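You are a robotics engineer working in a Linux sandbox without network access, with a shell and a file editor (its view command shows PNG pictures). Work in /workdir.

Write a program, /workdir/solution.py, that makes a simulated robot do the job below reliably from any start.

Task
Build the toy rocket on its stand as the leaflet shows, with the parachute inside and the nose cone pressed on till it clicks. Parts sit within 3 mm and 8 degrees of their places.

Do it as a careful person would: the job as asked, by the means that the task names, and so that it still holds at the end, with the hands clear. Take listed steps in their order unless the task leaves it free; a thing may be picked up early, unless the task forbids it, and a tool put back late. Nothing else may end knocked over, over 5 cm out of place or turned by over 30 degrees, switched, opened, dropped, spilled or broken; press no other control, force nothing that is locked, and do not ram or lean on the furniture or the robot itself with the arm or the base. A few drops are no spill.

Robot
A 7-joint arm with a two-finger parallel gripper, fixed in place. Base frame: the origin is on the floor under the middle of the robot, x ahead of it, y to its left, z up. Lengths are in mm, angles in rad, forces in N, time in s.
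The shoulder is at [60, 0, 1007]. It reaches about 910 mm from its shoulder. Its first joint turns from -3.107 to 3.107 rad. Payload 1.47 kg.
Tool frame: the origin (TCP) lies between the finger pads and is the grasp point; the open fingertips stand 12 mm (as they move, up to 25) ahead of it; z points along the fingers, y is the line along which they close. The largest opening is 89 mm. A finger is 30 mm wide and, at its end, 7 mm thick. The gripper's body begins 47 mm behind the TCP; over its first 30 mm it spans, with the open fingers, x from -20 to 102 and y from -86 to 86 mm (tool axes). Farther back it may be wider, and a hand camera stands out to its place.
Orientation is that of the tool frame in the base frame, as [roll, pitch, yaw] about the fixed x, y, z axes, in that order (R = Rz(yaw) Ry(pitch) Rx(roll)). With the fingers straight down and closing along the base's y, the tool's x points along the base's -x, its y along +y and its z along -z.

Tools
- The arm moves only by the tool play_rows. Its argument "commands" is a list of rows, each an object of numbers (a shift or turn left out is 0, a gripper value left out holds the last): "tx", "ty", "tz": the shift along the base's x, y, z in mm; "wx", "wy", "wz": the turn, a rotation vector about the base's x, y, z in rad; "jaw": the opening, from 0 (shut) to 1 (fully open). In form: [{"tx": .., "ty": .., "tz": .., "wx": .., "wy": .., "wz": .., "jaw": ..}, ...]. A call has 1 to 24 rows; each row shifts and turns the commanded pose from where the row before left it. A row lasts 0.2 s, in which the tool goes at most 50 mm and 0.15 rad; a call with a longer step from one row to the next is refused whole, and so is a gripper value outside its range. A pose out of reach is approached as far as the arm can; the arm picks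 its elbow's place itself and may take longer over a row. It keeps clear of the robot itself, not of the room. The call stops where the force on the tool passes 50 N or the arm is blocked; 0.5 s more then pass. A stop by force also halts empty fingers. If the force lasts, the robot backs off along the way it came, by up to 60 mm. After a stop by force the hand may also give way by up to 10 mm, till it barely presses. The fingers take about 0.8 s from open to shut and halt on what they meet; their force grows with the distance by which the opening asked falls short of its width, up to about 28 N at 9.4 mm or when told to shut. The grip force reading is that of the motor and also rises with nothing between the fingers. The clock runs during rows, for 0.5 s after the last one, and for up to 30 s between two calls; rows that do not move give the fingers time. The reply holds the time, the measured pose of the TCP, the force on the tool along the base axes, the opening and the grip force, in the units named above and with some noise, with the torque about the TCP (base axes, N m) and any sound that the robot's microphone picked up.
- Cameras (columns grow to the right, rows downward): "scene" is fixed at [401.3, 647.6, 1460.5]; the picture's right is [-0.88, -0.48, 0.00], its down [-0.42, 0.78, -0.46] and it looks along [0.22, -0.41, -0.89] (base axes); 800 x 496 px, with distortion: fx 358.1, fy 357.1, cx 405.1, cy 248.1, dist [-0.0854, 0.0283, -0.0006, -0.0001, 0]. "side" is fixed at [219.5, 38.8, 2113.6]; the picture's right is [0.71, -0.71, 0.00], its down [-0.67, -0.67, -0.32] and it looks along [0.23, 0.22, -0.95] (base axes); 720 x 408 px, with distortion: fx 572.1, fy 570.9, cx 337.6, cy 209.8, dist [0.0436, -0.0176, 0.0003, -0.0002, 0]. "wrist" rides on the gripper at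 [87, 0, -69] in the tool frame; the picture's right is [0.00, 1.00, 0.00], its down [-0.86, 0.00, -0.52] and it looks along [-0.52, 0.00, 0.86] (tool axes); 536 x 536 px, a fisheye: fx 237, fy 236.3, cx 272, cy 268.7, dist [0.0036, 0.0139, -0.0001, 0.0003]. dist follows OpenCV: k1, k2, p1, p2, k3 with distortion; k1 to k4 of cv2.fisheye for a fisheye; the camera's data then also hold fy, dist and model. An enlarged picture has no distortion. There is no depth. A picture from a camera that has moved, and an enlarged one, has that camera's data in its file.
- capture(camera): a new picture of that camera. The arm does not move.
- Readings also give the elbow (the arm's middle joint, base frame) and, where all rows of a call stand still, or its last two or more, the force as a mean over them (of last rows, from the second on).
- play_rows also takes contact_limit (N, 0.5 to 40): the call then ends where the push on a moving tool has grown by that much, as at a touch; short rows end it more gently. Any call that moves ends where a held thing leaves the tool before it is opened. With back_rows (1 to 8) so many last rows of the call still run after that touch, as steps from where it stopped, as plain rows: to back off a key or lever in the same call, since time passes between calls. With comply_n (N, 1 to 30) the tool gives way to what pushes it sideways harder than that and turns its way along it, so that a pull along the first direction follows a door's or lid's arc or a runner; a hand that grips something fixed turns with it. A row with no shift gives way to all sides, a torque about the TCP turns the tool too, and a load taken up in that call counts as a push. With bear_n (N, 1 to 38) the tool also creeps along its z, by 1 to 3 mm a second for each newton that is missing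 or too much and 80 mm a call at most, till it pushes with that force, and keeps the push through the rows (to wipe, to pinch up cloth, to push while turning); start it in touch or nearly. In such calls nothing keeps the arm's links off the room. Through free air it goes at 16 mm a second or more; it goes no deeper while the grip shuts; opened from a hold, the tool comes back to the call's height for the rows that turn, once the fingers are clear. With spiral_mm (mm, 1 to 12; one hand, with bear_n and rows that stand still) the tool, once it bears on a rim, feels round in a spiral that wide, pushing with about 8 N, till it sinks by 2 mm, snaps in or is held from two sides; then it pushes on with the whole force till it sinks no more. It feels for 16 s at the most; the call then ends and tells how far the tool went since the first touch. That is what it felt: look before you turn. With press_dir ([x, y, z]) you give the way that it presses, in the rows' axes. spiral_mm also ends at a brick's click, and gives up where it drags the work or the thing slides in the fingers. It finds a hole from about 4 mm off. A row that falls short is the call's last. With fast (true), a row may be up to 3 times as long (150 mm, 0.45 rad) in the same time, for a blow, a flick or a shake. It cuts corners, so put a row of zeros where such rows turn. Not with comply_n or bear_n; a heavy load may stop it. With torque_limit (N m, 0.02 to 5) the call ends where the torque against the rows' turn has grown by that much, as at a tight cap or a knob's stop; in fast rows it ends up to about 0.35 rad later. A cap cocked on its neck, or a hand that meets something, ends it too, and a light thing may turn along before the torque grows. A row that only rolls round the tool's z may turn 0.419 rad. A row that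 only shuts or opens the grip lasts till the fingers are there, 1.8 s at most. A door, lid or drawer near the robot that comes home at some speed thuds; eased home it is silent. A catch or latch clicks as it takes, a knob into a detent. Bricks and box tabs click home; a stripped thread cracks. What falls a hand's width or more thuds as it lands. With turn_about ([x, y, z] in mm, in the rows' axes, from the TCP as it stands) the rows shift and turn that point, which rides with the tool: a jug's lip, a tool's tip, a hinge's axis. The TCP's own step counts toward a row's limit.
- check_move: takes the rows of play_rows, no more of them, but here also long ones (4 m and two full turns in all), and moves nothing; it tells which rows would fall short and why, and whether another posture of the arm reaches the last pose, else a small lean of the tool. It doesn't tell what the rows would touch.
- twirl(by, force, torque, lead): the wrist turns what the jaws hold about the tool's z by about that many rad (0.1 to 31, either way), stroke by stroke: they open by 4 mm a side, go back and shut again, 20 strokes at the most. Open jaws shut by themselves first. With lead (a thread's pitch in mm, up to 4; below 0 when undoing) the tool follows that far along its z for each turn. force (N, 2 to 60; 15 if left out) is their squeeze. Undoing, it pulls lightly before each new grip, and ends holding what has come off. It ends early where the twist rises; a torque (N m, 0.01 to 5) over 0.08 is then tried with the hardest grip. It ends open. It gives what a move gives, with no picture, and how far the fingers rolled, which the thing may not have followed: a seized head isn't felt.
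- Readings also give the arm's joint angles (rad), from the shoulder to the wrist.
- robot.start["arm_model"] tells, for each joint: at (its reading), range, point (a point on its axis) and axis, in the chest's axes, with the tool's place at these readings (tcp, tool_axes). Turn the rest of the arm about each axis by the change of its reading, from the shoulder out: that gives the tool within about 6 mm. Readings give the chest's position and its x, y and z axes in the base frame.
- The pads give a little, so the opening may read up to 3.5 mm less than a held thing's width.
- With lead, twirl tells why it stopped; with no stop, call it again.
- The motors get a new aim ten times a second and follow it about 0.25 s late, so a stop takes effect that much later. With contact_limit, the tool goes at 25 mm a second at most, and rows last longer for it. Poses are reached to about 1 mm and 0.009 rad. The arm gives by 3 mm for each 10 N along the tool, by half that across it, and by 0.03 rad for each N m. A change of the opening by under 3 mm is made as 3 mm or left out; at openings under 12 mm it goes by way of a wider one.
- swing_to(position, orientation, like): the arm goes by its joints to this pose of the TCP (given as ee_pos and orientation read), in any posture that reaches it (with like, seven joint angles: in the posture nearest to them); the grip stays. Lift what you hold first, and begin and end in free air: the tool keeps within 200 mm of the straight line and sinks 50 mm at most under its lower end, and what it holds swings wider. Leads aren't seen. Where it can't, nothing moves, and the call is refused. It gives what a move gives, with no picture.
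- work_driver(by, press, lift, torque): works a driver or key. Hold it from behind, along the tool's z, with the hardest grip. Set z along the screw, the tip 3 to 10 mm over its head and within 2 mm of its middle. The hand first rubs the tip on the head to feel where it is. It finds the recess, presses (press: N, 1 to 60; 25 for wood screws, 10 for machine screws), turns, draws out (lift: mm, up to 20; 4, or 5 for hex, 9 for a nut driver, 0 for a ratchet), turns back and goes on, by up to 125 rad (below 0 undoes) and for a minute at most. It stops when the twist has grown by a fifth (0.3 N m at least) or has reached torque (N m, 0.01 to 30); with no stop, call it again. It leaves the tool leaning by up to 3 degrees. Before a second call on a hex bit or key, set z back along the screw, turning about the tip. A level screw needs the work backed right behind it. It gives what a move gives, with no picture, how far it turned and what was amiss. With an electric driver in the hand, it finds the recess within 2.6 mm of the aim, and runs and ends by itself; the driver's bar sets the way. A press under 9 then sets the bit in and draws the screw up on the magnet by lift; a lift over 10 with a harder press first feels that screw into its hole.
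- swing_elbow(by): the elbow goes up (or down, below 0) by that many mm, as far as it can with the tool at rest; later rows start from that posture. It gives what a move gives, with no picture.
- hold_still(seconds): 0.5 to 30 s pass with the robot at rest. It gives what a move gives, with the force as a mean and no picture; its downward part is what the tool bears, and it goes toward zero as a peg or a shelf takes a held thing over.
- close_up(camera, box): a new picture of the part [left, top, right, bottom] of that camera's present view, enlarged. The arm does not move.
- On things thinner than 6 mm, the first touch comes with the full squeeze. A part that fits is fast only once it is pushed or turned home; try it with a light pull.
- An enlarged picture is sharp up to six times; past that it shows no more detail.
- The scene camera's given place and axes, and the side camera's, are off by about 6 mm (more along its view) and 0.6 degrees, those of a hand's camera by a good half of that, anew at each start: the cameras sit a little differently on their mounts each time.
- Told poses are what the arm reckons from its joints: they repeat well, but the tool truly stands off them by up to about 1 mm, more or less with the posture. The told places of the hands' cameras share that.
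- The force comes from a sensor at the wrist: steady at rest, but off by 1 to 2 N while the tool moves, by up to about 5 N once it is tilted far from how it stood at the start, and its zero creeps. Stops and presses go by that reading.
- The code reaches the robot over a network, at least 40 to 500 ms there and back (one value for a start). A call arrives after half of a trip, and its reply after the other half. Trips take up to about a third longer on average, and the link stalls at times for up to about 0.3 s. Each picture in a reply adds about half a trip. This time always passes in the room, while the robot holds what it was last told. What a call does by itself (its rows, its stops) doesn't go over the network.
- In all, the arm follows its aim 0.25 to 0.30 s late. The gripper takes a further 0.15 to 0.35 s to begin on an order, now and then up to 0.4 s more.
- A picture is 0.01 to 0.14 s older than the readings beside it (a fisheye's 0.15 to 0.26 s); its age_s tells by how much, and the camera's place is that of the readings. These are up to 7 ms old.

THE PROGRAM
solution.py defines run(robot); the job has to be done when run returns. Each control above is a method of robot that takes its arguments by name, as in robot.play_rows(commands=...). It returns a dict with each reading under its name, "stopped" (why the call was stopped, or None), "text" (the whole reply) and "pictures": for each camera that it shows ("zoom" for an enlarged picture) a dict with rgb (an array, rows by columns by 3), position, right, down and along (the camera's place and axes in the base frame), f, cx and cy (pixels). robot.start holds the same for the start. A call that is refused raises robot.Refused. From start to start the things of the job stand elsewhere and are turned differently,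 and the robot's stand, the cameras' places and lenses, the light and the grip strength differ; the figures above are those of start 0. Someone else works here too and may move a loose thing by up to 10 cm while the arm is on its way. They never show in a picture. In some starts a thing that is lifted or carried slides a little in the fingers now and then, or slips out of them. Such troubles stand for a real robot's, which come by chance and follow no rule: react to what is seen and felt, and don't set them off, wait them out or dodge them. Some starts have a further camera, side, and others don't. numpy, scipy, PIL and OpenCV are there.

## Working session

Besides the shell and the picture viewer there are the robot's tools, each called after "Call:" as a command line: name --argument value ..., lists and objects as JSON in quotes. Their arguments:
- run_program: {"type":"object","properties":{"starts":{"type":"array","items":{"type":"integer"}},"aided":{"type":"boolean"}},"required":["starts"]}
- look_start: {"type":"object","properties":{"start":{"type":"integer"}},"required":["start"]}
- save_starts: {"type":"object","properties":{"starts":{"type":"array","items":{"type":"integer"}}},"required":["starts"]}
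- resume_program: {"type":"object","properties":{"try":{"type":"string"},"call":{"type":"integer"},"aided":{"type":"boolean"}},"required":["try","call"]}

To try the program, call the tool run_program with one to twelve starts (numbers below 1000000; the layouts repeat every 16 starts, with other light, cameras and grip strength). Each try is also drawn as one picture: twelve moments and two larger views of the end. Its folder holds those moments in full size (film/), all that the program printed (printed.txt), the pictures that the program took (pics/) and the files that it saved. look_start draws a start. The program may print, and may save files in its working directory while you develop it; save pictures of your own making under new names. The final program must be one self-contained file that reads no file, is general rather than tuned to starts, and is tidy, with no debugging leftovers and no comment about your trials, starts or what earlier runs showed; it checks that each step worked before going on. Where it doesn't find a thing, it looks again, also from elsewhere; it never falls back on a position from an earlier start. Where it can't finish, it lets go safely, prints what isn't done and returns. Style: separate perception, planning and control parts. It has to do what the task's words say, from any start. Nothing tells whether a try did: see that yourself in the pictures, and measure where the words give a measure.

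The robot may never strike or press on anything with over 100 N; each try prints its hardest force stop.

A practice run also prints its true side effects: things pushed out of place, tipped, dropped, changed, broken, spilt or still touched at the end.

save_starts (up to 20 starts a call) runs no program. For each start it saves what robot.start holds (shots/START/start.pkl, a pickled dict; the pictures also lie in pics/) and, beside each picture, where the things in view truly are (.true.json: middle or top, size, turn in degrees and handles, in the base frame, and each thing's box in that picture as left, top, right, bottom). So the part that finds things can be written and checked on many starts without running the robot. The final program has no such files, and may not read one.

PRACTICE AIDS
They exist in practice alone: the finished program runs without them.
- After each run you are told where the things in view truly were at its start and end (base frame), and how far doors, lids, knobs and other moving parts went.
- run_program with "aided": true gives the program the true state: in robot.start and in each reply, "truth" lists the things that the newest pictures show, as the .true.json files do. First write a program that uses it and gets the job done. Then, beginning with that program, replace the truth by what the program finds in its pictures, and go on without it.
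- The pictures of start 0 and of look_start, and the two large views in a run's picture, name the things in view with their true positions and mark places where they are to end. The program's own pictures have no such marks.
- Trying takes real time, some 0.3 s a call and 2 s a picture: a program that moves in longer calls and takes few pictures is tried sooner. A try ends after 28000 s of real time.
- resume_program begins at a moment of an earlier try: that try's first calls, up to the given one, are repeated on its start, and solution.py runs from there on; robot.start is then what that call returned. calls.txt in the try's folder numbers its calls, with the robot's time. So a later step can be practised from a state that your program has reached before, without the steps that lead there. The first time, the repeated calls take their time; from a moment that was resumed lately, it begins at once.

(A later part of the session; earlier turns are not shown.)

View /workdir/view/m.png

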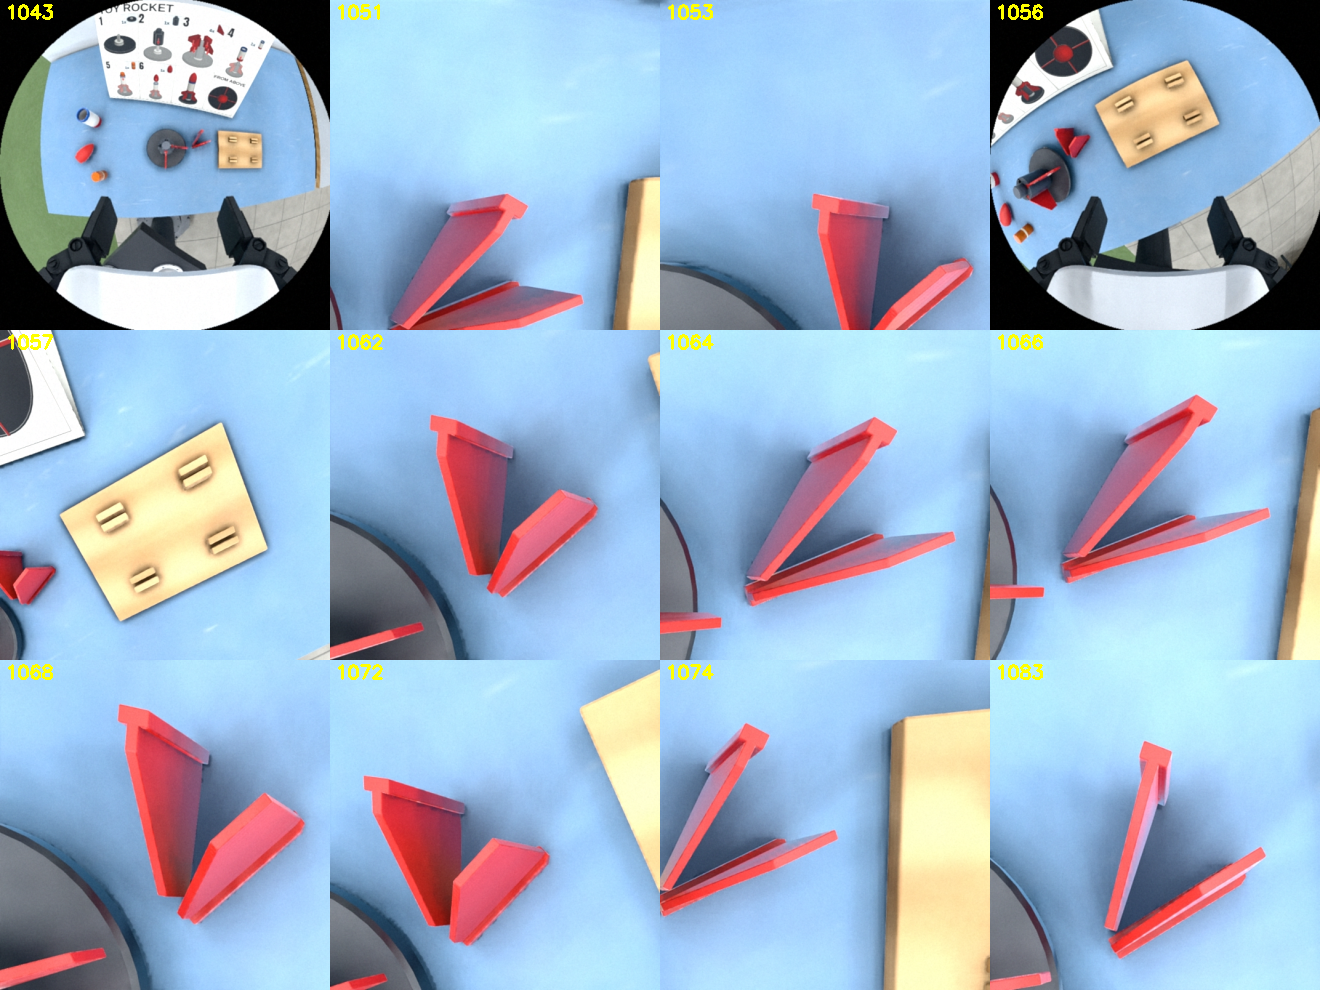

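```bash
cd /workdir; cat dev/src/45_refine.py; cat dev/src/80_job.py | sed -n 1,330p
```

```text
# ======================================================================================
# Perception: exact poses from enlarged pictures
# ======================================================================================

def convincing(part, share):
    """Whether this share of matching edges tells that a fit is right. Rough edges often match by chance."""
    return share > {FIN: 0.5, PARACHUTE: 0.7}.get(part, 0.58)


def spun(pose, angle):
    """The pose, turned about its own z."""
    return pose @ Pose.upright(0, 0, 0, angle)


def fit_resting(part, pose, picture, screens, reach, rough):
    """Fits a part that rests on something level, within `reach` mm of `pose`. If `rough`, its turn is open."""
    sightings, centre = [Sighting(part.shape, picture, screens)], pose(part.centre)
    standing = abs(pose.axis[2]) > 0.9
    guesses = [pose]
    if rough and (not standing or part.period > QUARTER):
        turns = [end + angle for end in ((0,) if standing else (0, math.pi)) for angle in np.arange(-4, 5) * 0.07]
        guesses = [pose.turned(turn(UP * angle), centre) for angle in turns]
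    guesses = best_matches(sightings, guesses, reach, np.eye(3)[:2])[:2] + ([] if rough else [pose])
    fits, twist = [], 0.15 if part.period else 1e-4
    for guess in guesses:
        if standing:
            pivot, spread = Pose(None, guess(part.centre)), [8, 8, 0.3 if part is FIN else 1, 0.004, 0.004, twist]
        else:
            across = unit(np.cross(guess.axis, UP))
            pivot = Pose(np.c_[np.cross(across, guess.axis), across, guess.axis], guess(part.centre))
            spread = [0.7, 8, 8, 0.15, 0.01, 0.01] if part is FIN else [1.5, 8, 8, 0.15, 0.04, twist]
        fit = fit_pose(sightings, guess, pivot, spread)
        if rough and part.period == QUARTER:
            spins = best_matches(sightings, [spun(fit[0], a) for a in np.arange(12) * QUARTER / 12], 0, [UP])
            fit = max((fit_pose(sightings, spin, pivot, spread) for spin in spins[:3]), key=second)
        fits.append(fit)
    pose, share = max(fits, key=second)
    if part is TUBE and (rough or not standing):
        front = 21 * unit(pose.inv()(picture.pose.p) * [1, 1, 0])
        if redness(picture, pose(front + UP * 86)) > redness(picture, pose(front + UP * 9)) + 0.3:
            return fit_resting(part, pose @ Pose(DOWNWARD, UP * 95), picture, screens, 3, False)
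    return pose, share


def redness(picture, point):
    u, v = np.clip(picture.project(point), 4, np.array(picture.rgb.shape[1::-1]) - 5).astype(int)
    red, green, _ = picture.rgb[v - 4:v + 5, u - 4:u + 5].mean((0, 1)) + 4
    return math.log(red / green)


def fit_fins(ways, picture, screens, count):
    """Of the holder's possible poses, the one that best shows `count` fins, and the poses of those it shows."""
    results = []
    for way in ways:
        cheeks = [*screens, way(HOLDER.shape.faces)]
        fits = [fit_resting(FIN, way @ place, picture, cheeks, 2, False) for place in FIN_PLACES]
        fits = [(pose, share) for pose, share in fits
                if share > 0.55 and Sighting(FIN.shape, picture, cheeks).cover(pose, 'red') > 0]
        results.append((way, sorted(fits, key=lambda fit: -fit[1])[:count]))
    way, fits = max(results, key=lambda result: sum(share for _, share in result[1]))
    return way, [pose for pose, _ in fits]


def patch_of(part, point, picture, solids):
    """The pixels of the patch of the part's colour around a point, leaving out what the solids cover."""
    scale = picture.scale(point)
    mask = (picture.colours()[part.colour] > 0.2) & ~silhouette(picture, solids, 2)
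    mask = cv2.morphologyEx(mask.astype(np.uint8), cv2.MORPH_OPEN, np.ones((5, 5)))
    _, labels, stats, _ = cv2.connectedComponentsWithStats(mask)
    mask = (labels > 0) & (stats[labels, cv2.CC_STAT_AREA] > 40 * scale ** 2)
    _, labels = cv2.connectedComponents(cv2.dilate(mask.astype(np.uint8), np.ones((int(4 * scale),) * 2)))
    pixels, labels = np.argwhere(mask)[:, ::-1], labels[mask]
    nearness = np.exp(-((pixels - picture.project(point)) ** 2).sum(1) / (30 * scale) ** 2)
    return pixels[labels == np.argmax(np.bincount(labels, nearness, 1))]


def outline_guesses(part, point, pictures, solids, count=12):
    """Poses, turned in all different ways, whose outlines match the part's patches in the pictures.

    Outlines are compared by how far they extend in each of many directions.
    """
    patches = [patch_of(part, point, picture, solids) for picture in pictures]
    if min(map(len, patches)) < 100:
        return []
    compass = np.array([heading(angle)[:2] for angle in np.arange(24) * math.pi / 12]).T
    corners = part.corners - part.centre
    wanted = np.concatenate([(patch @ compass).max(0) for patch in patches])

    def extents(points):
        return np.concatenate([(picture.project(points) @ compass).max(-2) for picture in pictures], -1)

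    def misfit(change, rotation, centre):
        return np.r_[extents(corners @ (turn(change[3:]) @ rotation).T + centre + change[:3]) - wanted, change[3:]]

    slopes = extents((point + np.eye(3))[:, None]) - extents(point[None])
    turns = Rotation.random(20000 if part is FIN else 1000, 0)
    gaps = wanted - extents(corners @ turns.inv().as_matrix() + point)
    shifts = gaps @ np.linalg.pinv(slopes)
    costs, guesses = np.abs(gaps - shifts @ slopes).sum(1), []
    for _ in range(count):
        k = int(np.argmin(costs))
        rotation, centre = turns[k].as_matrix(), point + shifts[k]
        change = least_squares(misfit, np.zeros(6), loss='cauchy', f_scale=4, x_scale=[1, 1, 1, 0.04, 0.04, 0.04],
                               max_nfev=25, args=(rotation, centre)).x
        guesses.append(Pose(turn(change[3:]) @ rotation, centre + change[:3]) @ Pose(None, -part.centre))
        near = (turns * turns[k].inv()).magnitude() < 0.3 if part is FIN else turns.apply(UP) @ rotation[:, 2] > 0.95
        costs[near] = math.inf
    return guesses


def rest_guesses(part, point, sightings):
    """For each way in which the part can rest on the table, the poses near a point that best fit the pictures."""
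    guesses = []
    for rest in part.rests:
        yaws = [0] if rest.axis[2] > 0.9 else np.arange(48) * math.pi / 24
        poses = [Pose.upright(*point[:2], TABLE, yaw) @ rest for yaw in yaws]
        guesses += best_matches(sightings, poses, 22, np.eye(3)[:2])[:3]
    return guesses


def fit_fallen(part, pose, sightings, solids):
    """Fits a part that lies anyhow near `pose`, in two pictures. The solids are those of things that look like it."""
    picture, centre = sightings[0].picture, pose(part.centre)
    guesses = outline_guesses(part, centre, [sighting.picture for sighting in sightings], solids)
    if part is not FIN:
        pose = fit_resting(part, pose, picture, [sightings[0].screens], 14, True)[0]
        ray = picture.pose.p - pose(part.centre)
        guesses += [pose.shifted(ray / ray[2] * height) for height in (0, 7, 14)]
        guesses += rest_guesses(part, centre, sightings)
    fits = []
    for guess in guesses:
        if part.period == QUARTER:
            guess = best_matches(sightings, [spun(guess, a) for a in np.arange(12) * QUARTER / 12], 0, [UP])[0]
        fits.append(fit_pose(sightings, guess, Pose(guess.R, guess(part.centre)),
                             [6, 6, 6, 0.15, 0.15, 0.15 if part.period else 1e-4], (12, 9, 6, 4, 3, 2.5, 2, 2)))
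    fits = [fit for fit in fits if fit[0](part.corners)[:, 2].min() > TABLE - 8]
    covers = np.array([sum(s.cover(pose, 'red') for s in sightings) * (part.colour == 'red') for pose, _ in fits])
    if not fits or part.colour == 'red' and covers.max() < 1000:
        return pose, 0.0
    return fits[np.argmax([share for _, share in fits] + 0.8 * covers / max(covers.max(), 1000))]


def fit_held(part, offset, picture, width, down):
    """Fits the part in the fingers, where it may have turned or slid `down` from `offset`. All is in the tool frame."""
    sighting, pads = Sighting(part.shape, picture, [hand_shape(width).faces]), Pose(None, UP * 8)
    spread = [0.6, 0.2, 2, 0.004, 0.03, 0.004] if part is FIN else [1.5, 0.5, 2, 0.015, 0.05, 0.04]
    fits = [fit_pose([sighting], offset, pads, spread)]
    for slide in range(0, 37, 4):
        shift = slide * unit(down * [1, 0, 1])
        guesses = [offset.turned(turn([0, k * 0.07, 0]), pads.p).shifted(shift) for k in range(-5, 6)]
        guesses = best_matches([sighting], guesses, 2, np.eye(3)[::2])[:2]
        fits += [fit_pose([sighting], guess, pads, spread) for guess in guesses]
    covers = np.array([max(0, sighting.cover(pose, 'red', strict=True)) * (part.colour == 'red') for pose, _ in fits])
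    changes = np.array([np.linalg.norm(pose(part.skin) - offset(part.skin), axis=1).max() for pose, _ in fits])
    doubt = 0.4 if part is FIN and offset.R[0, 0] > 0 else 0.15        # seen tip first, a fin tells little
    merits = [share for _, share in fits] + 0.8 * covers / max(covers.max(), 1000) - doubt * ramp(changes, 0, 4)
    return fits[np.argmax(merits)]


def fit_height(part, seat, depth, picture, screens):
    """How far above its seat a part stands, at most `depth`, and the share of its edges that agree."""
    sightings = [Sighting(part.shape, picture, screens)]
    guesses = [seat.shifted(UP * height) for height in np.arange(0, depth + 3, 3.0)]
    guesses = [seat] + best_matches(sightings, guesses, 2, np.eye(3)[:2])[:2]
    spread = [0.7, 0.7, 8, 0.01, 0.01, 0.03 if part.period else 1e-4]
    fits = [fit_pose(sightings, seat, seat, spread, start=guess) for guess in guesses]
    pose, share = max(fits, key=lambda fit: fit[1] - 0.005 * abs(fit[0].p[2] - seat.p[2]))
    return pose.p[2] - seat.p[2], share


# ======================================================================================
# The job: what is known, and how the hand gets about
# ======================================================================================

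class Bench:
    """What is known about the table and the things on it."""

    def __init__(self):
        self.table = None
        self.leaflet, self.holder, self.stand, self.tail, self.tube, self.parachute, self.nose = (
            Thing(part) for part in (LEAFLET, HOLDER, STAND, TAIL, TUBE, PARACHUTE, NOSE))
        self.fins = [Thing(FIN) for _ in FIN_PLACES]
        self.held = None                    # the thing in the fingers,
        self.grip = self.offset = None      # how it was taken, and its pose in the tool frame

    def things(self, *left_out):
        """All things whose place is known, but for the one in the fingers and those named."""
        every = [self.leaflet, self.holder, *self.fins, self.stand, self.nose, self.parachute, self.tail, self.tube]
        return [t for t in every if t.pose is not None and t is not self.held and t not in left_out]

    def family(self, thing):
        """A thing with all that it sits on and carries."""
        return [other for other in self.things() if other.root is thing.root]

    def loose_parts(self, *left_out):
        """The rocket's parts that stand or lie about by themselves."""
        return [thing for thing in self.things(self.leaflet, self.holder, self.stand, *left_out) if not thing.base]

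    def slots(self):
        """The poses at which the holder keeps fins."""
        return [] if self.holder.pose is None else [self.holder.pose @ place for place in FIN_PLACES]

    def stocked_fins(self):
        """The fins that are in the holder, or may be."""
        return [fin for fin in self.fins if fin.base is self.holder or fin.pose is None]

    def note(self, thing, pose, slack=1.0):
        """Takes down a thing's pose. Its family goes along with it, unless it is a mere fin."""
        if thing.pose is not None and thing.part is not FIN:
            move = pose @ thing.pose.inv()
            for other in self.family(thing):
                other.pose, other.slack = move @ other.pose, slack
        thing.pose, thing.slack = pose, slack

    @staticmethod
    def lose(thing):
        """Takes down that a thing is no longer where it was."""
        thing.trail = thing.centre * [1, 1, 0] + UP * TABLE
        thing.pose, thing.base, thing.slack, thing.home, thing.misses = None, None, 8, False, []


class Mover:
    """Takes the hand through free air."""

    def __init__(self, arm, planner, bench):
        self.arm, self.planner, self.bench = arm, planner, bench

    def hand(self):
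        held = self.bench.held
        return Hand(self.arm.width, self.bench.offset(held.part.skin) if held else None)

    def check(self, stopped=None):
        """Raises Trouble if the held thing is gone or a move was cut short."""
        arm, bench, thing = self.arm, self.bench, self.bench.held
        if thing and stopped:
            arm.wait(1.0)
        if thing and arm.width < 0.5 * bench.grip.width:
            bench.held, thing.pose = None, arm.pose @ bench.offset
            bench.lose(thing)
            raise Trouble(f'the {thing.part.name} slipped out of the fingers')
        if stopped:
            raise Trouble(f'a move was stopped: {stopped}')

    def slide(self, goal, speed, **options):
        self.check(self.arm.slide(goal, speed, **options))

    def reshape(self, opening, obstacles):
        """Sets the empty jaws, after drawing back from whatever they would meet as they move."""
        arm = self.arm
        hands = [Hand(width) for width in np.linspace(arm.width, opening, 5)[1:]]
        for distance in range(0, 61, 10):
            if all(obstacles.gap(backed(arm.aim, distance)(hand.fingers)) > 3 for hand in hands):
                if distance:
                    self.slide(backed(arm.aim, distance), 10)
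                break
        arm.set_jaws(opening)

    def travel(self, goal, opening=None, headroom=HEADROOM):
        arm, obstacles = self.arm, Obstacles(self.bench.things())
        if opening is not None and not self.bench.held and abs(opening - arm.width) > 3:
            self.reshape(opening, obstacles)
        manners = (headroom > 0, headroom, 14), (False, headroom, 14), (True, 0, 4), (False, 0, 4)
        for by_joints, height, margin in manners:
            legs = self.planner.route(arm.joints, arm.stance, goal, self.hand(), obstacles, height, by_joints, margin)
            if legs is not None and self.follow(legs):
                return
        raise Trouble('there is no free way')

    def follow(self, legs):
        """Goes along a route. Returns False if the robot refuses its swing."""
        arm = self.arm
        for stance, posture in legs:
            if posture is None:
                self.check(arm.play(blend(arm.stance, stance, 35), rest=1 + (stance is legs[-1][0])))
                continue
            if self.bench.held:         # a swing is too brisk for carrying, and only rights the elbow afterwards
                stopped = arm.play(self.planner.kinematics.sweep(arm.joints, posture, 35))
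                self.check(stopped != OUT_OF_REACH and stopped)
                if not stopped and np.abs(arm.joints - posture).max() < 0.2:
                    continue
            try:
                stopped = arm.swing(pose_of(stance), posture)
            except Trouble:
                return False
            self.check(stopped)
        return True


# ======================================================================================
# The job: looking
# ======================================================================================

class Scout:
    """Moves the hand camera about to find and measure things."""

    def __init__(self, mover, eyes):
        self.mover, self.eyes = mover, eyes
        self.arm, self.planner, self.bench = mover.arm, mover.planner, mover.bench
        self.stations = []

    @staticmethod
    def station(angle):
        """A pose high over the table, looking outward and down."""
        return pose_of([*(SHOULDER + 410 * heading(angle))[:2], TABLE + 350, 0, -0.5, 0])

    def overview(self):
        picture, bench = self.eyes.whole(), self.bench
        fingers, rest = hand_solids(self.arm.width)
        solids = fingers + rest[:5] + (Thing(bench.held.part, bench.offset).solids if bench.held else [])
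        return Overview(picture, [solid.at(self.arm.pose) for solid in solids])

    def screens(self, tool, *left_out):
        """The faces that may hide a thing from the camera."""
        bench = self.bench
        faces = [tool(hand_shape(self.arm.width).faces)] + [thing.faces for thing in bench.things(*left_out)]
        return faces + ([(tool @ bench.offset)(bench.held.part.shape.faces)] if bench.held else [])

    def survey(self):
        """Looks over the table from above and finds what is on it. Returns the things that are in doubt."""
        arm, bench = self.arm, self.bench
        arm.slide(raised(arm.aim, max(0, TABLE + 340 - arm.aim.p[2])), 30, opening=FULL_OPENING)
        ahead = float(np.clip(azimuth(arm.pose.p), -1.6, 1.6))
        for angle in (ahead, ahead / 2, 0, 1, -1):
            station = self.station(angle)
            if not self.mover.follow([(stance_of(station), self.planner.kinematics.posture(station))]):
                self.mover.travel(station)
            self.eyes.calibrate()
            views = [self.overview()]
            corners = TableTop(views).corners
            if corners is not None:
                break
        else:
            raise Trouble('the table was not found')
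        middle, self.stations, doubtful = azimuth(np.r_[corners.mean(0), 0]), [], []
        for aside in math.copysign(0.45, angle - middle) * np.arange(2, -3, -1):
            station = self.station(middle + aside)
            if abs(aside) < 0.5 or TableTop(views).depth(station.p) > 0:
                self.mover.travel(station)
                self.eyes.calibrate()
                self.stations.append(station)
                views.append(self.overview())
        bench.table = TableTop(views)
        bench.note(bench.leaflet, find_leaflet(views, bench.table)[0], 10)
        for thing in (bench.holder, bench.stand, bench.nose, bench.parachute, bench.tail, bench.tube):
            score, pose = Evidence(thing.part, views, bench.things()).search(bench.table)[0]
            if score > 0.2:
                bench.note(thing, pose, 8)
            if score < 0.7:
                doubtful.append(thing)
            if thing is bench.holder:
                self.stock(bench.slots(), 8)
        return doubtful

    def stock(self, poses, slack):
        """Takes down that the holder has fins at these poses."""
        bench = self.bench
        fins = sorted(bench.stocked_fins(), key=lambda fin: fin.base is None)
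        for fin, pose in itertools.zip_longest(fins, poses):
            if pose is not None:
                fin.base, fin.pose, fin.slack = bench.holder, pose, slack
            elif fin.base:
                bench.lose(fin)

    def look_at(self, point):
        self.mover.travel(self.planner.lookout(point, self.mover.hand(), Obstacles(self.bench.things())), FULL_OPENING)

    def measure(self, thing, reach, rough=False):
        """Fits a thing in an enlarged picture. Tells whether it is there."""
        bench = self.bench
        picture, tool = self.eyes.close(thing.pose(thing.part.skin), reach + 4)
        pose, share = fit_resting(thing.part, thing.levelled, picture, self.screens(tool, thing), reach, rough)
        if not convincing(thing.part, share):
            return False
        if thing is bench.holder:
            ways = [pose, spun(pose, math.pi)] if thing.slack > 2 else [pose]
            screens = self.screens(tool, *bench.family(thing))
            pose, fins = fit_fins(ways, picture, screens, len(bench.stocked_fins()))
        bench.note(thing, pose)
        if thing is bench.holder:
            self.stock(fins, 1.0)
        return True

    def study(self, thing):
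        """Fits a thing that may lie anyhow, in enlarged pictures from two sides. Tells whether it is there."""
        bench, part, sightings = self.bench, thing.part, []
        if part in (HOLDER, STAND):
            self.look_at(thing.centre)
            return self.measure(thing, 14, True)
        points = [thing.centre + aside * heading(azimuth(thing.centre) + QUARTER) for aside in (80, -80)]
        for point in sorted(points, key=lambda point: np.linalg.norm(point - self.arm.pose.p)):
            self.look_at(point)
            picture, tool = self.eyes.close(thing.pose(part.skin), 22)
            sightings.append(Sighting(part.shape, picture, self.screens(tool, thing)))
        pose, share = fit_fallen(part, thing.pose, sightings, distractions(part, bench.things(thing)))
        if not convincing(part, share):
            return False
        if part is PARACHUTE and pose.axis[2] < -0.3:       # its two ends are alike
            pose = pose @ Pose(DOWNWARD, UP * 63.8)
        bench.note(thing, part.levelled(pose))
        for slot in bench.slots() if part is FIN else []:
            if np.linalg.norm(slot(FIN.corners) - pose(FIN.corners), axis=1).mean() < 7:
                thing.base, thing.pose = bench.holder, slot
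        return True

    def review(self):
        """Checks in a whole picture that the loose things nearby are where they were. Returns those that aren't."""
        bench, view, gone = self.bench, self.overview(), []
        for thing in bench.things(bench.leaflet):
            if thing.base is None and math.hypot(*(thing.centre - view.picture.pose.p)[:2]) < 330:
                score, seen = Evidence(thing.part, [view], bench.things(thing)).score(thing.pose)
                if seen > 0.5 and score < 0.15:
                    gone.append(thing)
        return gone

    def inspect(self, thing):
        """Goes over a loose thing and measures it, and looks for whatever has moved around there."""
        if thing.pose is not None:
            self.look_at(thing.centre)
            gone = [other for other in self.review() if other is not thing]
            there = self.measure(thing, 14, True)
            for other in gone:
                self.locate(other)
            if there:
                return
        if not self.locate(thing):
            raise Trouble(f'the {thing.part.name} was not found')

    def locate(self, thing):
        """Looks for a thing that is not where it was: from near there, then from all over. Tells if it was found."""
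        def promising(pose):
            centre = pose(thing.part.centre)
            return radius(centre) < 900 and all(np.linalg.norm(centre - point) > 15 for point in tried)

        bench, views, tried, before = self.bench, [], [], thing.pose
        others = bench.things(*bench.family(thing))
        if before is None and thing.trail is not None:
            self.look_at(thing.trail)
        stations = sorted(self.stations, key=lambda pose: np.linalg.norm(pose.p - self.arm.pose.p))
        for station in [None] + stations:
            if station:
                self.mover.travel(station, FULL_OPENING)
            views.append(self.overview())
            least = 0.15 if station is stations[-1] else 0.3
            finds = [pose for score, pose in Evidence(thing.part, views, others).search(bench.table) if score > least]
            for pose in itertools.islice(filter(promising, finds), 2):
                tried.append(pose(thing.part.centre))
                bench.note(thing, pose, 8)
                if self.study(thing):
                    if before and np.linalg.norm(thing.pose.p - before.p) > 20:     # no grip was at fault
                        for other in bench.family(thing):
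                            other.misses = []
                    return True
        if before is None:
            thing.pose = None
        else:
            bench.note(thing, before, 8)
        return False

    def fit_grip(self, *points):
        """Measures how the held part sits in the fingers, in a picture that also shows these points.

        Returns that picture, the tool's pose, and whether the part was made out.
        """
        bench, part = self.bench, self.bench.held.part
        low = (self.arm.pose @ bench.offset)(part.skin[part.skin[:, 2] < 60])
        picture, tool = self.eyes.close(np.vstack([low, *points]), 6)
        offset, share = fit_held(part, bench.offset, picture.seen_in(tool), self.arm.width, -tool.R[2])
        seen = share > 0.4 if part is FIN else convincing(part, share)
        if seen:
            change = np.linalg.norm(offset(part.skin) - bench.offset(part.skin), axis=1).max()
            bench.offset = offset
            if change > 5:
                raise Trouble(f'the {part.name} has slid in the fingers')
        return picture, tool, seen

    def check_grip(self):
        held = self.arm.pose @ self.bench.offset
        self.fit_grip(held(self.bench.held.part.skin) - UP * 25)

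    def sight(self, base, place):
        """Measures the held part and its base in one picture. Returns the tool's pose that seats the part."""
        bench, part = self.bench, self.bench.held.part
        picture, tool, seen = self.fit_grip(base.pose(base.part.skin[base.part.skin[:, 2] > base.part.height - 45]))
        if not seen:
            raise Trouble(f'the {part.name} sits askew in the fingers')
        pose, share = fit_resting(base.part, base.levelled, picture, self.screens(tool, base), 5, False)
        if share < 0.5:
            base.root.slack = 8
            raise Trouble(f'the {base.part.name} is not where it was')
        bench.note(base, pose)
        seat = base.pose @ place
        if not part.period:
            seat = spun(seat, (seat.inv() @ tool @ bench.offset).yaw)
        return seat @ bench.offset.inv()

    def height_over_seat(self, thing):
        """How far above its seat a fitted part stands, or None if it is not seen there."""
        seat, depth = thing.base.pose @ thing.place, FITTINGS[thing.part].depth
```

```bash
cd /workdir; sed -n 330,764p dev/src/80_job.py
```

```text
        seat, depth = thing.base.pose @ thing.place, FITTINGS[thing.part].depth
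        skin = seat(thing.part.skin)
        picture, tool = self.eyes.close(np.vstack([skin, skin + UP * (thing.pose.p[2] - seat.p[2])]), 8)
        screens = self.screens(tool, thing)
        height, share = fit_height(thing.part, seat, depth, picture, screens)
        if thing.part is PARACHUTE:     # an empty tube shows much the same edges, but not the colour
            share *= Sighting(PARACHUTE.shape, picture, screens).cover(raised(seat, height), PARACHUTE.colour) > 0
        if share < 0.45:
            return None
        thing.pose = raised(seat, height if height > 4 else 0)
        return height


# ======================================================================================
# The job: handling
# ======================================================================================

GIVE = 0.15         # mm by which the arm yields to a newton across the tool


class Fitter:
    """Picks parts up, and fits them by feel."""

    def __init__(self, scout):
        self.scout, self.mover = scout, scout.mover
        self.arm, self.planner, self.bench = scout.arm, scout.planner, scout.bench
        self.free = np.zeros(3)     # the force that is read while nothing is touched

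    @property
    def load(self):
        return self.arm.force - self.free

    def touch(self, depth):
        """Feels its way down by up to `depth` mm. Tells whether the hand, or its load, has come to bear."""
        self.arm.wait()
        self.free = self.arm.force
        for _ in range(round(depth / 0.8)):
            self.mover.slide(raised(self.arm.aim, -0.8), 1, rest=2)
            print('  touch', self.arm.pose.p.round(1), self.load.round(1))  #TRACE
            if self.load[2] > 1.0:
                return True
        return False

    def nudge(self, thing, tool, shift):
        """Pushes a thing along with the shut fingers. For a flat one they go just clear of what it lies on."""
        arm, mover = self.arm, self.mover
        mover.travel(backed(tool, 70), 0)
        mover.slide(raised(tool, 2), 5, contact_limit=5)
        if mover.hand().height(tool) + TABLE - thing.floor < 4 and self.touch(6):
            tool = raised(arm.aim, 0.5 * self.load[2] + 0.7)
        mover.slide(tool, 2, rest=0)
        thing.pose = thing.pose.shifted(shift)
        self.bench.lose(thing)
        mover.slide(tool.shifted(shift), 4, contact_limit=6)
        mover.slide(backed(arm.aim, 70).shifted(-5 * unit(shift)), 12)

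    def pick(self, thing, grip):
        arm, planner, bench = self.arm, self.planner, self.bench
        thing.misses.append(grip)
        aside = planner.sidestep(thing, bench.things())
        self.mover.travel(planner.approach(thing, grip), grip.opening)
        if not self.scout.measure(thing, 5):
            raise Trouble(f'the {thing.part.name} is not where it was')
        tool = raised(thing.pose @ grip.open, 1.5 * grip.by_edges)
        self.mover.slide(planner.approach(thing, grip), 10, rest=0)
        self.mover.slide(tool, 5, contact_limit=6)
        arm.settle(tool, np.zeros(3), 0.5)
        if grip.by_edges:
            self.touch(8)
        slip = (grip.open.p - thing.pose.inv()(arm.pose.p)) @ grip.open.R * [1, 0, 1]
        arm.set_jaws(0)
        if not grip.width - 4 < arm.width < grip.width + 2.5 or arm.width < 1.4:
            arm.set_jaws(grip.opening)
            raise Trouble(f'the fingers did not close on the {thing.part.name}')
        bench.held, bench.grip, bench.offset = thing, grip, grip.shut.inv().shifted(slip)
        thing.base, thing.misses = None, []
        for pose in planner.lift(thing, arm.aim, aside):
            self.mover.slide(pose, 6)

    def thread_fin(self, seated, foot):
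        """Feels the held fin into its slot.

        The slot's neck and lips have no lead-in, so the fin is drawn across the neck and eased inward.
        """
        axes, way, touch = (seated @ self.bench.offset).R, 0, 1.0
        for _ in range(48):
            error, force = (self.arm.pose(foot) - seated(foot)) @ axes, self.load @ axes
            inside = FITTINGS[FIN].depth - error[2]
            print('  inside', round(inside, 1), error.round(2)[:2], force.round(1))  #TRACE
            if inside > 10 or force[2] < 1.8 and inside > touch + 3.5:
                return
            if force[2] < 1.8:
                step = [GIVE * force[0], GIVE * force[1] * (inside > touch + 0.5), min(-1.3, inside)]
            elif abs(force[0]) > 0.45 * force[2]:
                step = [1.5 * GIVE * force[0], 0, 0]
            else:
                if way * error[1] > 1.6 or way * force[1] < -3.5:
                    way = -way
                way, touch = way or -math.copysign(1, error[1]), inside
                step = [GIVE * force[0] - 0.2, 0.55 * way, 0.7 * (force[2] > 4.5)]
            self.mover.slide(self.arm.aim.shifted(axes @ step), 1.5, rest=2)
        raise Trouble('the fin did not go into its slot')

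    def lower(self, point, floor, most, seat=True, click=False):
        """Takes a point of the tool frame down to the height `floor`, giving way sideways where it is guided.

        With `seat`, it goes on till it bears firmly there; with `click`, till it has clicked too. It never
        pushes much harder than `most`. Returns how far above the floor it has ended.
        """
        arm, last = self.arm, math.inf
        if arm.pose(point)[2] - floor > 3 and self.load[2] < 2:
            arm.slide(raised(arm.aim, floor + 0.5 - arm.pose(point)[2]), 3, contact_limit=6, rest=2)
            self.mover.check()
        for _ in range(45):
            left, force = arm.pose(point)[2] - floor, self.load
            print('  press', round(left, 2), force.round(1))  #TRACE
            firm = arm.clicked if click else left < 2.5 and force[2] > 5 and last - left < 0.4
            if firm or force[2] > most or left < (-4 if seat else 1.5):
                break
            last = left
            self.mover.slide(arm.aim.shifted(GIVE * force * [1, 1, 0] - UP * (2 + click)), 1.5, rest=2)
        if force[2] > 2:
            self.mover.slide(raised(arm.aim, 0.45 * (force[2] - 1)), 2, rest=0)
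        return left

    def let_go(self, pose):
        """Opens the fingers and draws them back; the thing stays at `pose`."""
        thing = self.bench.held
        self.arm.set_jaws(self.bench.grip.width + RELEASE_SPARE)
        self.bench.held, thing.pose = None, pose
        self.mover.slide(backed(self.arm.aim, 45), 12)

    def release(self):
        """The last resort: lowers what is held till it rests on something, and lets go of it there."""
        arm = self.arm
        arm.slide(raised(arm.aim, -self.mover.hand().height(arm.aim)), 5, contact_limit=3)
        self.let_go(arm.pose @ self.bench.offset)

    def insert(self, base, place):
        """Fits the held part on its base and lets go. Tells whether it was felt to reach its seat."""
        arm, bench, thing = self.arm, self.bench, self.bench.held
        fitting = FITTINGS[thing.part]
        thing.misses.append(bench.grip)
        hover = self.planner.hover(base.pose @ place @ bench.offset.inv(), place, base)
        self.mover.travel(raised(hover, 25))
        self.scout.check_grip()
        try:
            self.mover.slide(hover, 5, contact_limit=4)
            seated, foot = self.scout.sight(base, place), bench.offset.p
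            short = self.planner.shortfall(thing.part, bench.offset.inv(), base)
            if short is None:
                raise Trouble(f'the fingers are in the way of the {thing.part.name}')
            thing.place = base.pose.inv() @ seated @ bench.offset
            if thing.part is FIN:
                seated = seated.shifted(-0.4 * (seated @ bench.offset).R[:, 0])
            over = raised(seated, fitting.depth + 3)
            clear = max(arm.aim.p[2] - seated.p[2], base.part.height - place.p[2] + 6)
            self.mover.slide(raised(seated, clear), 8, rest=0)
            self.mover.slide(over, 5, rest=2, contact_limit=4)
            arm.settle(over, foot, 0.35)
            self.free = arm.force
            if thing.part is FIN:
                self.thread_fin(seated, foot)
            left = self.lower(foot, seated(foot)[2] + short, 14, seat=not short) + short
            print(thing.part.name, 'left', round(left, 2), 'planned', short)  #TRACE
            if left > fitting.depth - fitting.least + 2:
                raise Trouble(f'the {thing.part.name} did not go in')
        except Trouble:
            if not bench.held:      # it may have dropped into its place
                thing.base, thing.place, thing.pose = base, place, raised(base.pose @ place, fitting.depth)
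                arm.set_jaws(fitting.thickness + RELEASE_SPARE)
            arm.slide(raised(arm.aim, max(0, hover.p[2] + 25 - arm.aim.p[2])), 4)
            raise
        thing.base, thing.slack = base, base.slack
        self.let_go(raised(base.pose @ thing.place, max(left, 0)))
        return abs(left) < 2 and not short

    def push_home(self, thing, most):
        """Pushes a fitted part down with the fingertips. Tells whether it has reached its seat."""
        arm, fitting = self.arm, FITTINGS[thing.part]
        tool = self.planner.pushing(thing, self.bench.things())
        if tool is None:
            raise Trouble(f'there is no way to push on the {thing.part.name}')
        height = (thing.base.pose @ thing.place).inv()(thing.pose.p)[2]
        self.mover.travel(raised(thing.base.pose @ thing.place @ tool, height + 25), fitting.span)
        if not self.scout.measure(thing.base if thing.part is FIN else thing, 5):
            thing.root.slack = 8
            raise Trouble(f'the {thing.part.name} is not where it was')
        tool, tip = thing.base.pose @ thing.place @ tool, UP * fingertip(fitting.span)
        self.mover.slide(raised(tool, height + 8), 6, rest=2)
        arm.settle(raised(tool, height + 8), tip, 0.6)
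        self.free = arm.force
        left = self.lower(tip, tool(tip)[2], most, seat=thing.part is not PARACHUTE, click=thing.part is NOSE)
        print(thing.part.name, 'pushed, left', round(left, 2), arm.clicked)  #TRACE
        thing.pose = raised(thing.base.pose @ thing.place, left if left > 3 else 0)
        clear = raised(arm.aim, 30)
        if arm.slide(clear, 10):        # the robot may take the pushed part for a held one that it loses, and stop
            self.mover.slide(clear, 10)
        return left < 3

    def put_down(self, pose):
        """Sets the held thing down at a pose on the table. What is heavy or only pinched is carried low."""
        bench, part = self.bench, self.bench.held.part
        over = raised(pose @ bench.offset.inv(), LIFTS.get(part, 20))
        self.mover.travel(over, headroom=0 if part is STAND or bench.grip.by_edges else HEADROOM)
        if part is not STAND:
            self.scout.check_grip()
        tool = pose @ bench.offset.inv()
        self.mover.slide(raised(tool, 5 + max(0, -self.mover.hand().height(tool))), 5, contact_limit=6)
        self.touch(10)
        self.let_go(pose)


# ======================================================================================
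# The job: its steps
# ======================================================================================

class Builder:
    """Builds the rocket in the leaflet's order, and tries each step again when it goes wrong."""

    def __init__(self, robot):
        self.arm, self.bench, self.planner = Arm(robot), Bench(), Planner(Kinematics(robot.start))
        self.mover = Mover(self.arm, self.planner, self.bench)
        self.scout = Scout(self.mover, Eyes(robot, self.arm))
        self.fitter = Fitter(self.scout)
        bench = self.bench
        self.steps = [([bench.tail], bench.stand), (bench.fins, bench.tail), ([bench.tube], bench.tail),
                      ([bench.parachute], bench.tube), ([bench.nose], bench.tube)]

    def free_places(self, part):
        taken = [fin.place.p for fin in self.bench.fins if part is FIN and fin.base is self.bench.tail]
        return [place for place in FITTINGS[part].places if all(np.linalg.norm(place.p - p) > 5 for p in taken)]

    def plan_placing(self, thing, grip, base):
        return self.planner.placing(thing.part, grip, base, self.free_places(thing.part), self.bench.things(thing))

    def plan_parking(self, thing):
        """A function that plans how to set the thing down, given a grip, its width and a manner."""
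        others = self.bench.things(thing)
        sites = (self.planner.sites(thing.centre, others, self.bench.table, 160)
                 or self.planner.sites(thing.centre, others, self.bench.table, 40))
        return lambda grip, width, manner: self.planner.parking(thing.part, grip, width, manner, sites, others)

    def plan_picking(self, thing, base=None):
        """A grip that suits the thing's place on the base or, failing that, one by which it can be stood up
        on the table, or at least be laid down more handily. None if there is no such grip."""
        things, choices, picking = self.bench.things(), list(grips(thing)), self.planner.picking
        grip = base and picking(thing, things, choices, lambda grip: self.plan_placing(thing, grip.shut, base))
        if grip:
            return grip
        if thing.part is FIN:
            choices += list(nips(thing)) + ([] if thing.base else list(pinches(thing)))
        parking = self.plan_parking(thing)
        for manner in (STANDING, LYING, ANYHOW):
            grip = grip or picking(thing, things, choices, lambda grip: parking(grip.shut, grip.width, manner))
        return grip

    def fetch(self, things, base):
        """Picks up one of some like things. If none can be gripped as it lies, one is pushed into the open."""
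        bench, scout = self.bench, self.scout
        if things[0].part is FIN and bench.stocked_fins():
            scout.inspect(bench.holder)
        for thing in things:
            if thing.base and thing.misses:         # a fin that would not be gripped may only lie across its slot
                thing.base = None
                if not scout.study(thing):
                    bench.lose(thing)
        known = [thing for thing in things if thing.pose is not None or scout.locate(thing)]
        if not known:
            for other in bench.loose_parts():       # it may have knocked one of them away, and lie in its place
                scout.inspect(other)
            raise Trouble(f'the {things[0].part.name} was not found')
        known.sort(key=lambda thing: (len(thing.misses) // 2, not thing.base, not thing.upright, -radius(thing.centre)))
        for thing in known:
            if not thing.base:
                scout.inspect(thing)
            grip = (thing.base or len(thing.misses) < 4) and self.plan_picking(thing, base)
            if grip:
                return self.fitter.pick(thing, grip)
        self.make_room(known)
        raise Trouble(f'the {things[0].part.name} could not be gripped where it was')

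    def make_room(self, things):
        """Pushes one of the things into the open or, failing that, sets aside a loose part that is next to it."""
        bench = self.bench
        for thing in things:
            plan = not thing.base and self.planner.nudging(thing, bench.things(), bench.table)
            if plan:
                return self.fitter.nudge(thing, *plan)
        point = things[0].centre
        for other in sorted(bench.loose_parts(*things), key=lambda other: np.linalg.norm(other.centre - point)):
            if np.linalg.norm(other.centre - point) < 150:
                self.scout.inspect(other)
            grip = np.linalg.norm(other.centre - point) < 150 and self.plan_picking(other)
            if grip:
                self.fitter.pick(other, grip)
                return self.park()

    def park(self):
        """Sets what is held down on a free spot, upright if the grip allows."""
        bench = self.bench
        if not bench.held:
            return
        bench.held.pose = self.arm.pose @ bench.offset
        parking = self.plan_parking(bench.held)
        for manner in (STANDING, LYING, ANYHOW):
            plan = parking(bench.offset.inv(), bench.grip.width, manner)
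            if plan:
                return self.fitter.put_down(plan[1])
        raise Trouble(f'there is no place for the {bench.held.part.name}')

    def may_stay(self, stand):
        """Whether the stand is within easy reach, or is no longer bare."""
        return self.bench.tail.base is stand or 330 < radius(stand.centre) < 670

    def place_stand(self):
        """Measures the stand and, while it is bare, brings it within easy reach if it is not."""
        bench, stand = self.bench, self.bench.stand
        if bench.held is not stand:
            self.scout.inspect(stand)
            if self.may_stay(stand):
                return
            if bench.held:
                self.park()
                self.scout.inspect(stand)
        sites = self.planner.sites(stand.pose.p, bench.things(stand), bench.table)
        if not sites:
            raise Trouble('there is no room for the stand within reach')
        site = Pose(stand.pose.R, sites[0])
        if not bench.held:
            hand, obstacles = Hand(30), Obstacles(bench.things(stand))
            grip = self.planner.picking(stand, bench.things(), grips(stand),
                                        lambda grip: [self.planner.strain([site @ grip.shut], hand, obstacles)])
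            if grip is None:
                raise Trouble('the stand is out of reach')
            self.fitter.pick(stand, grip)
        self.fitter.put_down(site)
        stand.slack = 8
        self.scout.inspect(stand)

    def check_home(self, thing, felt_home):
        """Looks at a part that has been fitted. Tells whether it sits fully in its place."""
        scout, thing.home = self.scout, False
        height = scout.height_over_seat(thing)
        if height is None:
            scout.look_at(thing.centre)
            height = scout.height_over_seat(thing)
        if height is None:
            thing.root.slack = 8
            if scout.measure(thing.base, 5):
                self.bench.lose(thing)
            raise Trouble(f'the {thing.part.name} is not in its place')
        if thing.part is PARACHUTE:
            thing.home = height < 14
        else:
            thing.home = height < 5 and (self.arm.clicked if thing.part is NOSE else felt_home)
        return thing.home

    def secure(self, thing, felt_home):
        """Makes sure that a part that has been fitted is home, and pushes it there if need be."""
        if not self.check_home(thing, felt_home):
            if not self.check_home(thing, self.fitter.push_home(thing, 42 if thing.part in (NOSE, TUBE) else 25)):
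                raise Trouble(f'the {thing.part.name} is not home')

    def advance(self, things, base):
        """Gets one more of the things home on the base."""
        bench = self.bench
        if bench.stand.slack > 2 or bench.held is bench.stand or not self.may_stay(bench.stand):
            self.place_stand()
        for thing in things:
            if thing.base is base and not thing.home:
                self.scout.look_at(thing.centre)
                return self.secure(thing, False)
        if bench.held not in things:
            self.park()
        for _ in range(6):
            if not bench.held:
                self.fetch([thing for thing in things if not thing.home], base)
            thing, self.arm.heard = bench.held, ''
            promising = not bench.grip.by_edges and len(thing.misses) < 3
            plan = promising and self.plan_placing(thing, bench.offset.inv(), base)
            if plan:
                return self.secure(thing, self.fitter.insert(base, plan[1]))
            self.park()
        raise Trouble(f'there is no way to fit the {things[0].part.name}')

    def complete(self, things, base):
        """Gets all the things home on the base. Several are looked over once more, since one may have upset another."""
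        while not all(thing.home for thing in things):
            self.advance(things, base)
        if len(things) > 1:
            self.scout.look_at(base.centre)
            for thing in things:
                self.secure(thing, True)

    def persist(self, attempts, step, *arguments):
        for attempts_left in reversed(range(attempts)):
            try:
                return step(*arguments)
            except Trouble as trouble:
                if not attempts_left:
                    raise
                print('Trying again:', trouble)
                if not self.bench.held:
                    self.arm.slide(backed(self.arm.aim, 30), 10, contact_limit=10)

    def build(self):
        for thing in self.persist(4, self.scout.survey):
            with contextlib.suppress(Trouble):      # it is looked for again when its turn comes
                self.scout.inspect(thing)
        for things, base in self.steps:
            self.persist(10 + 5 * len(things), self.complete, things, base)

    def withdraw(self):
        """Sets down what the fingers still hold, and takes the hand clear."""
        try:
            self.persist(5, self.park)
        finally:
            if self.bench.held:
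                self.fitter.release()
        self.persist(3, self.mover.travel, self.scout.station(azimuth(self.arm.pose.p)), FULL_OPENING)

    def unfinished(self):
        return [thing.part.name for things, _ in self.steps for thing in things if not thing.home]


def run(robot):
    builder = Builder(robot)
    for stage in (builder.build, builder.withdraw):
        try:
            stage()
        except Exception as error:
            print('Giving up:', error if isinstance(error, Trouble) else repr(error))
    missing = builder.unfinished()
    print('Not fitted: ' + ', '.join(missing) if missing else 'The rocket is built.')
```

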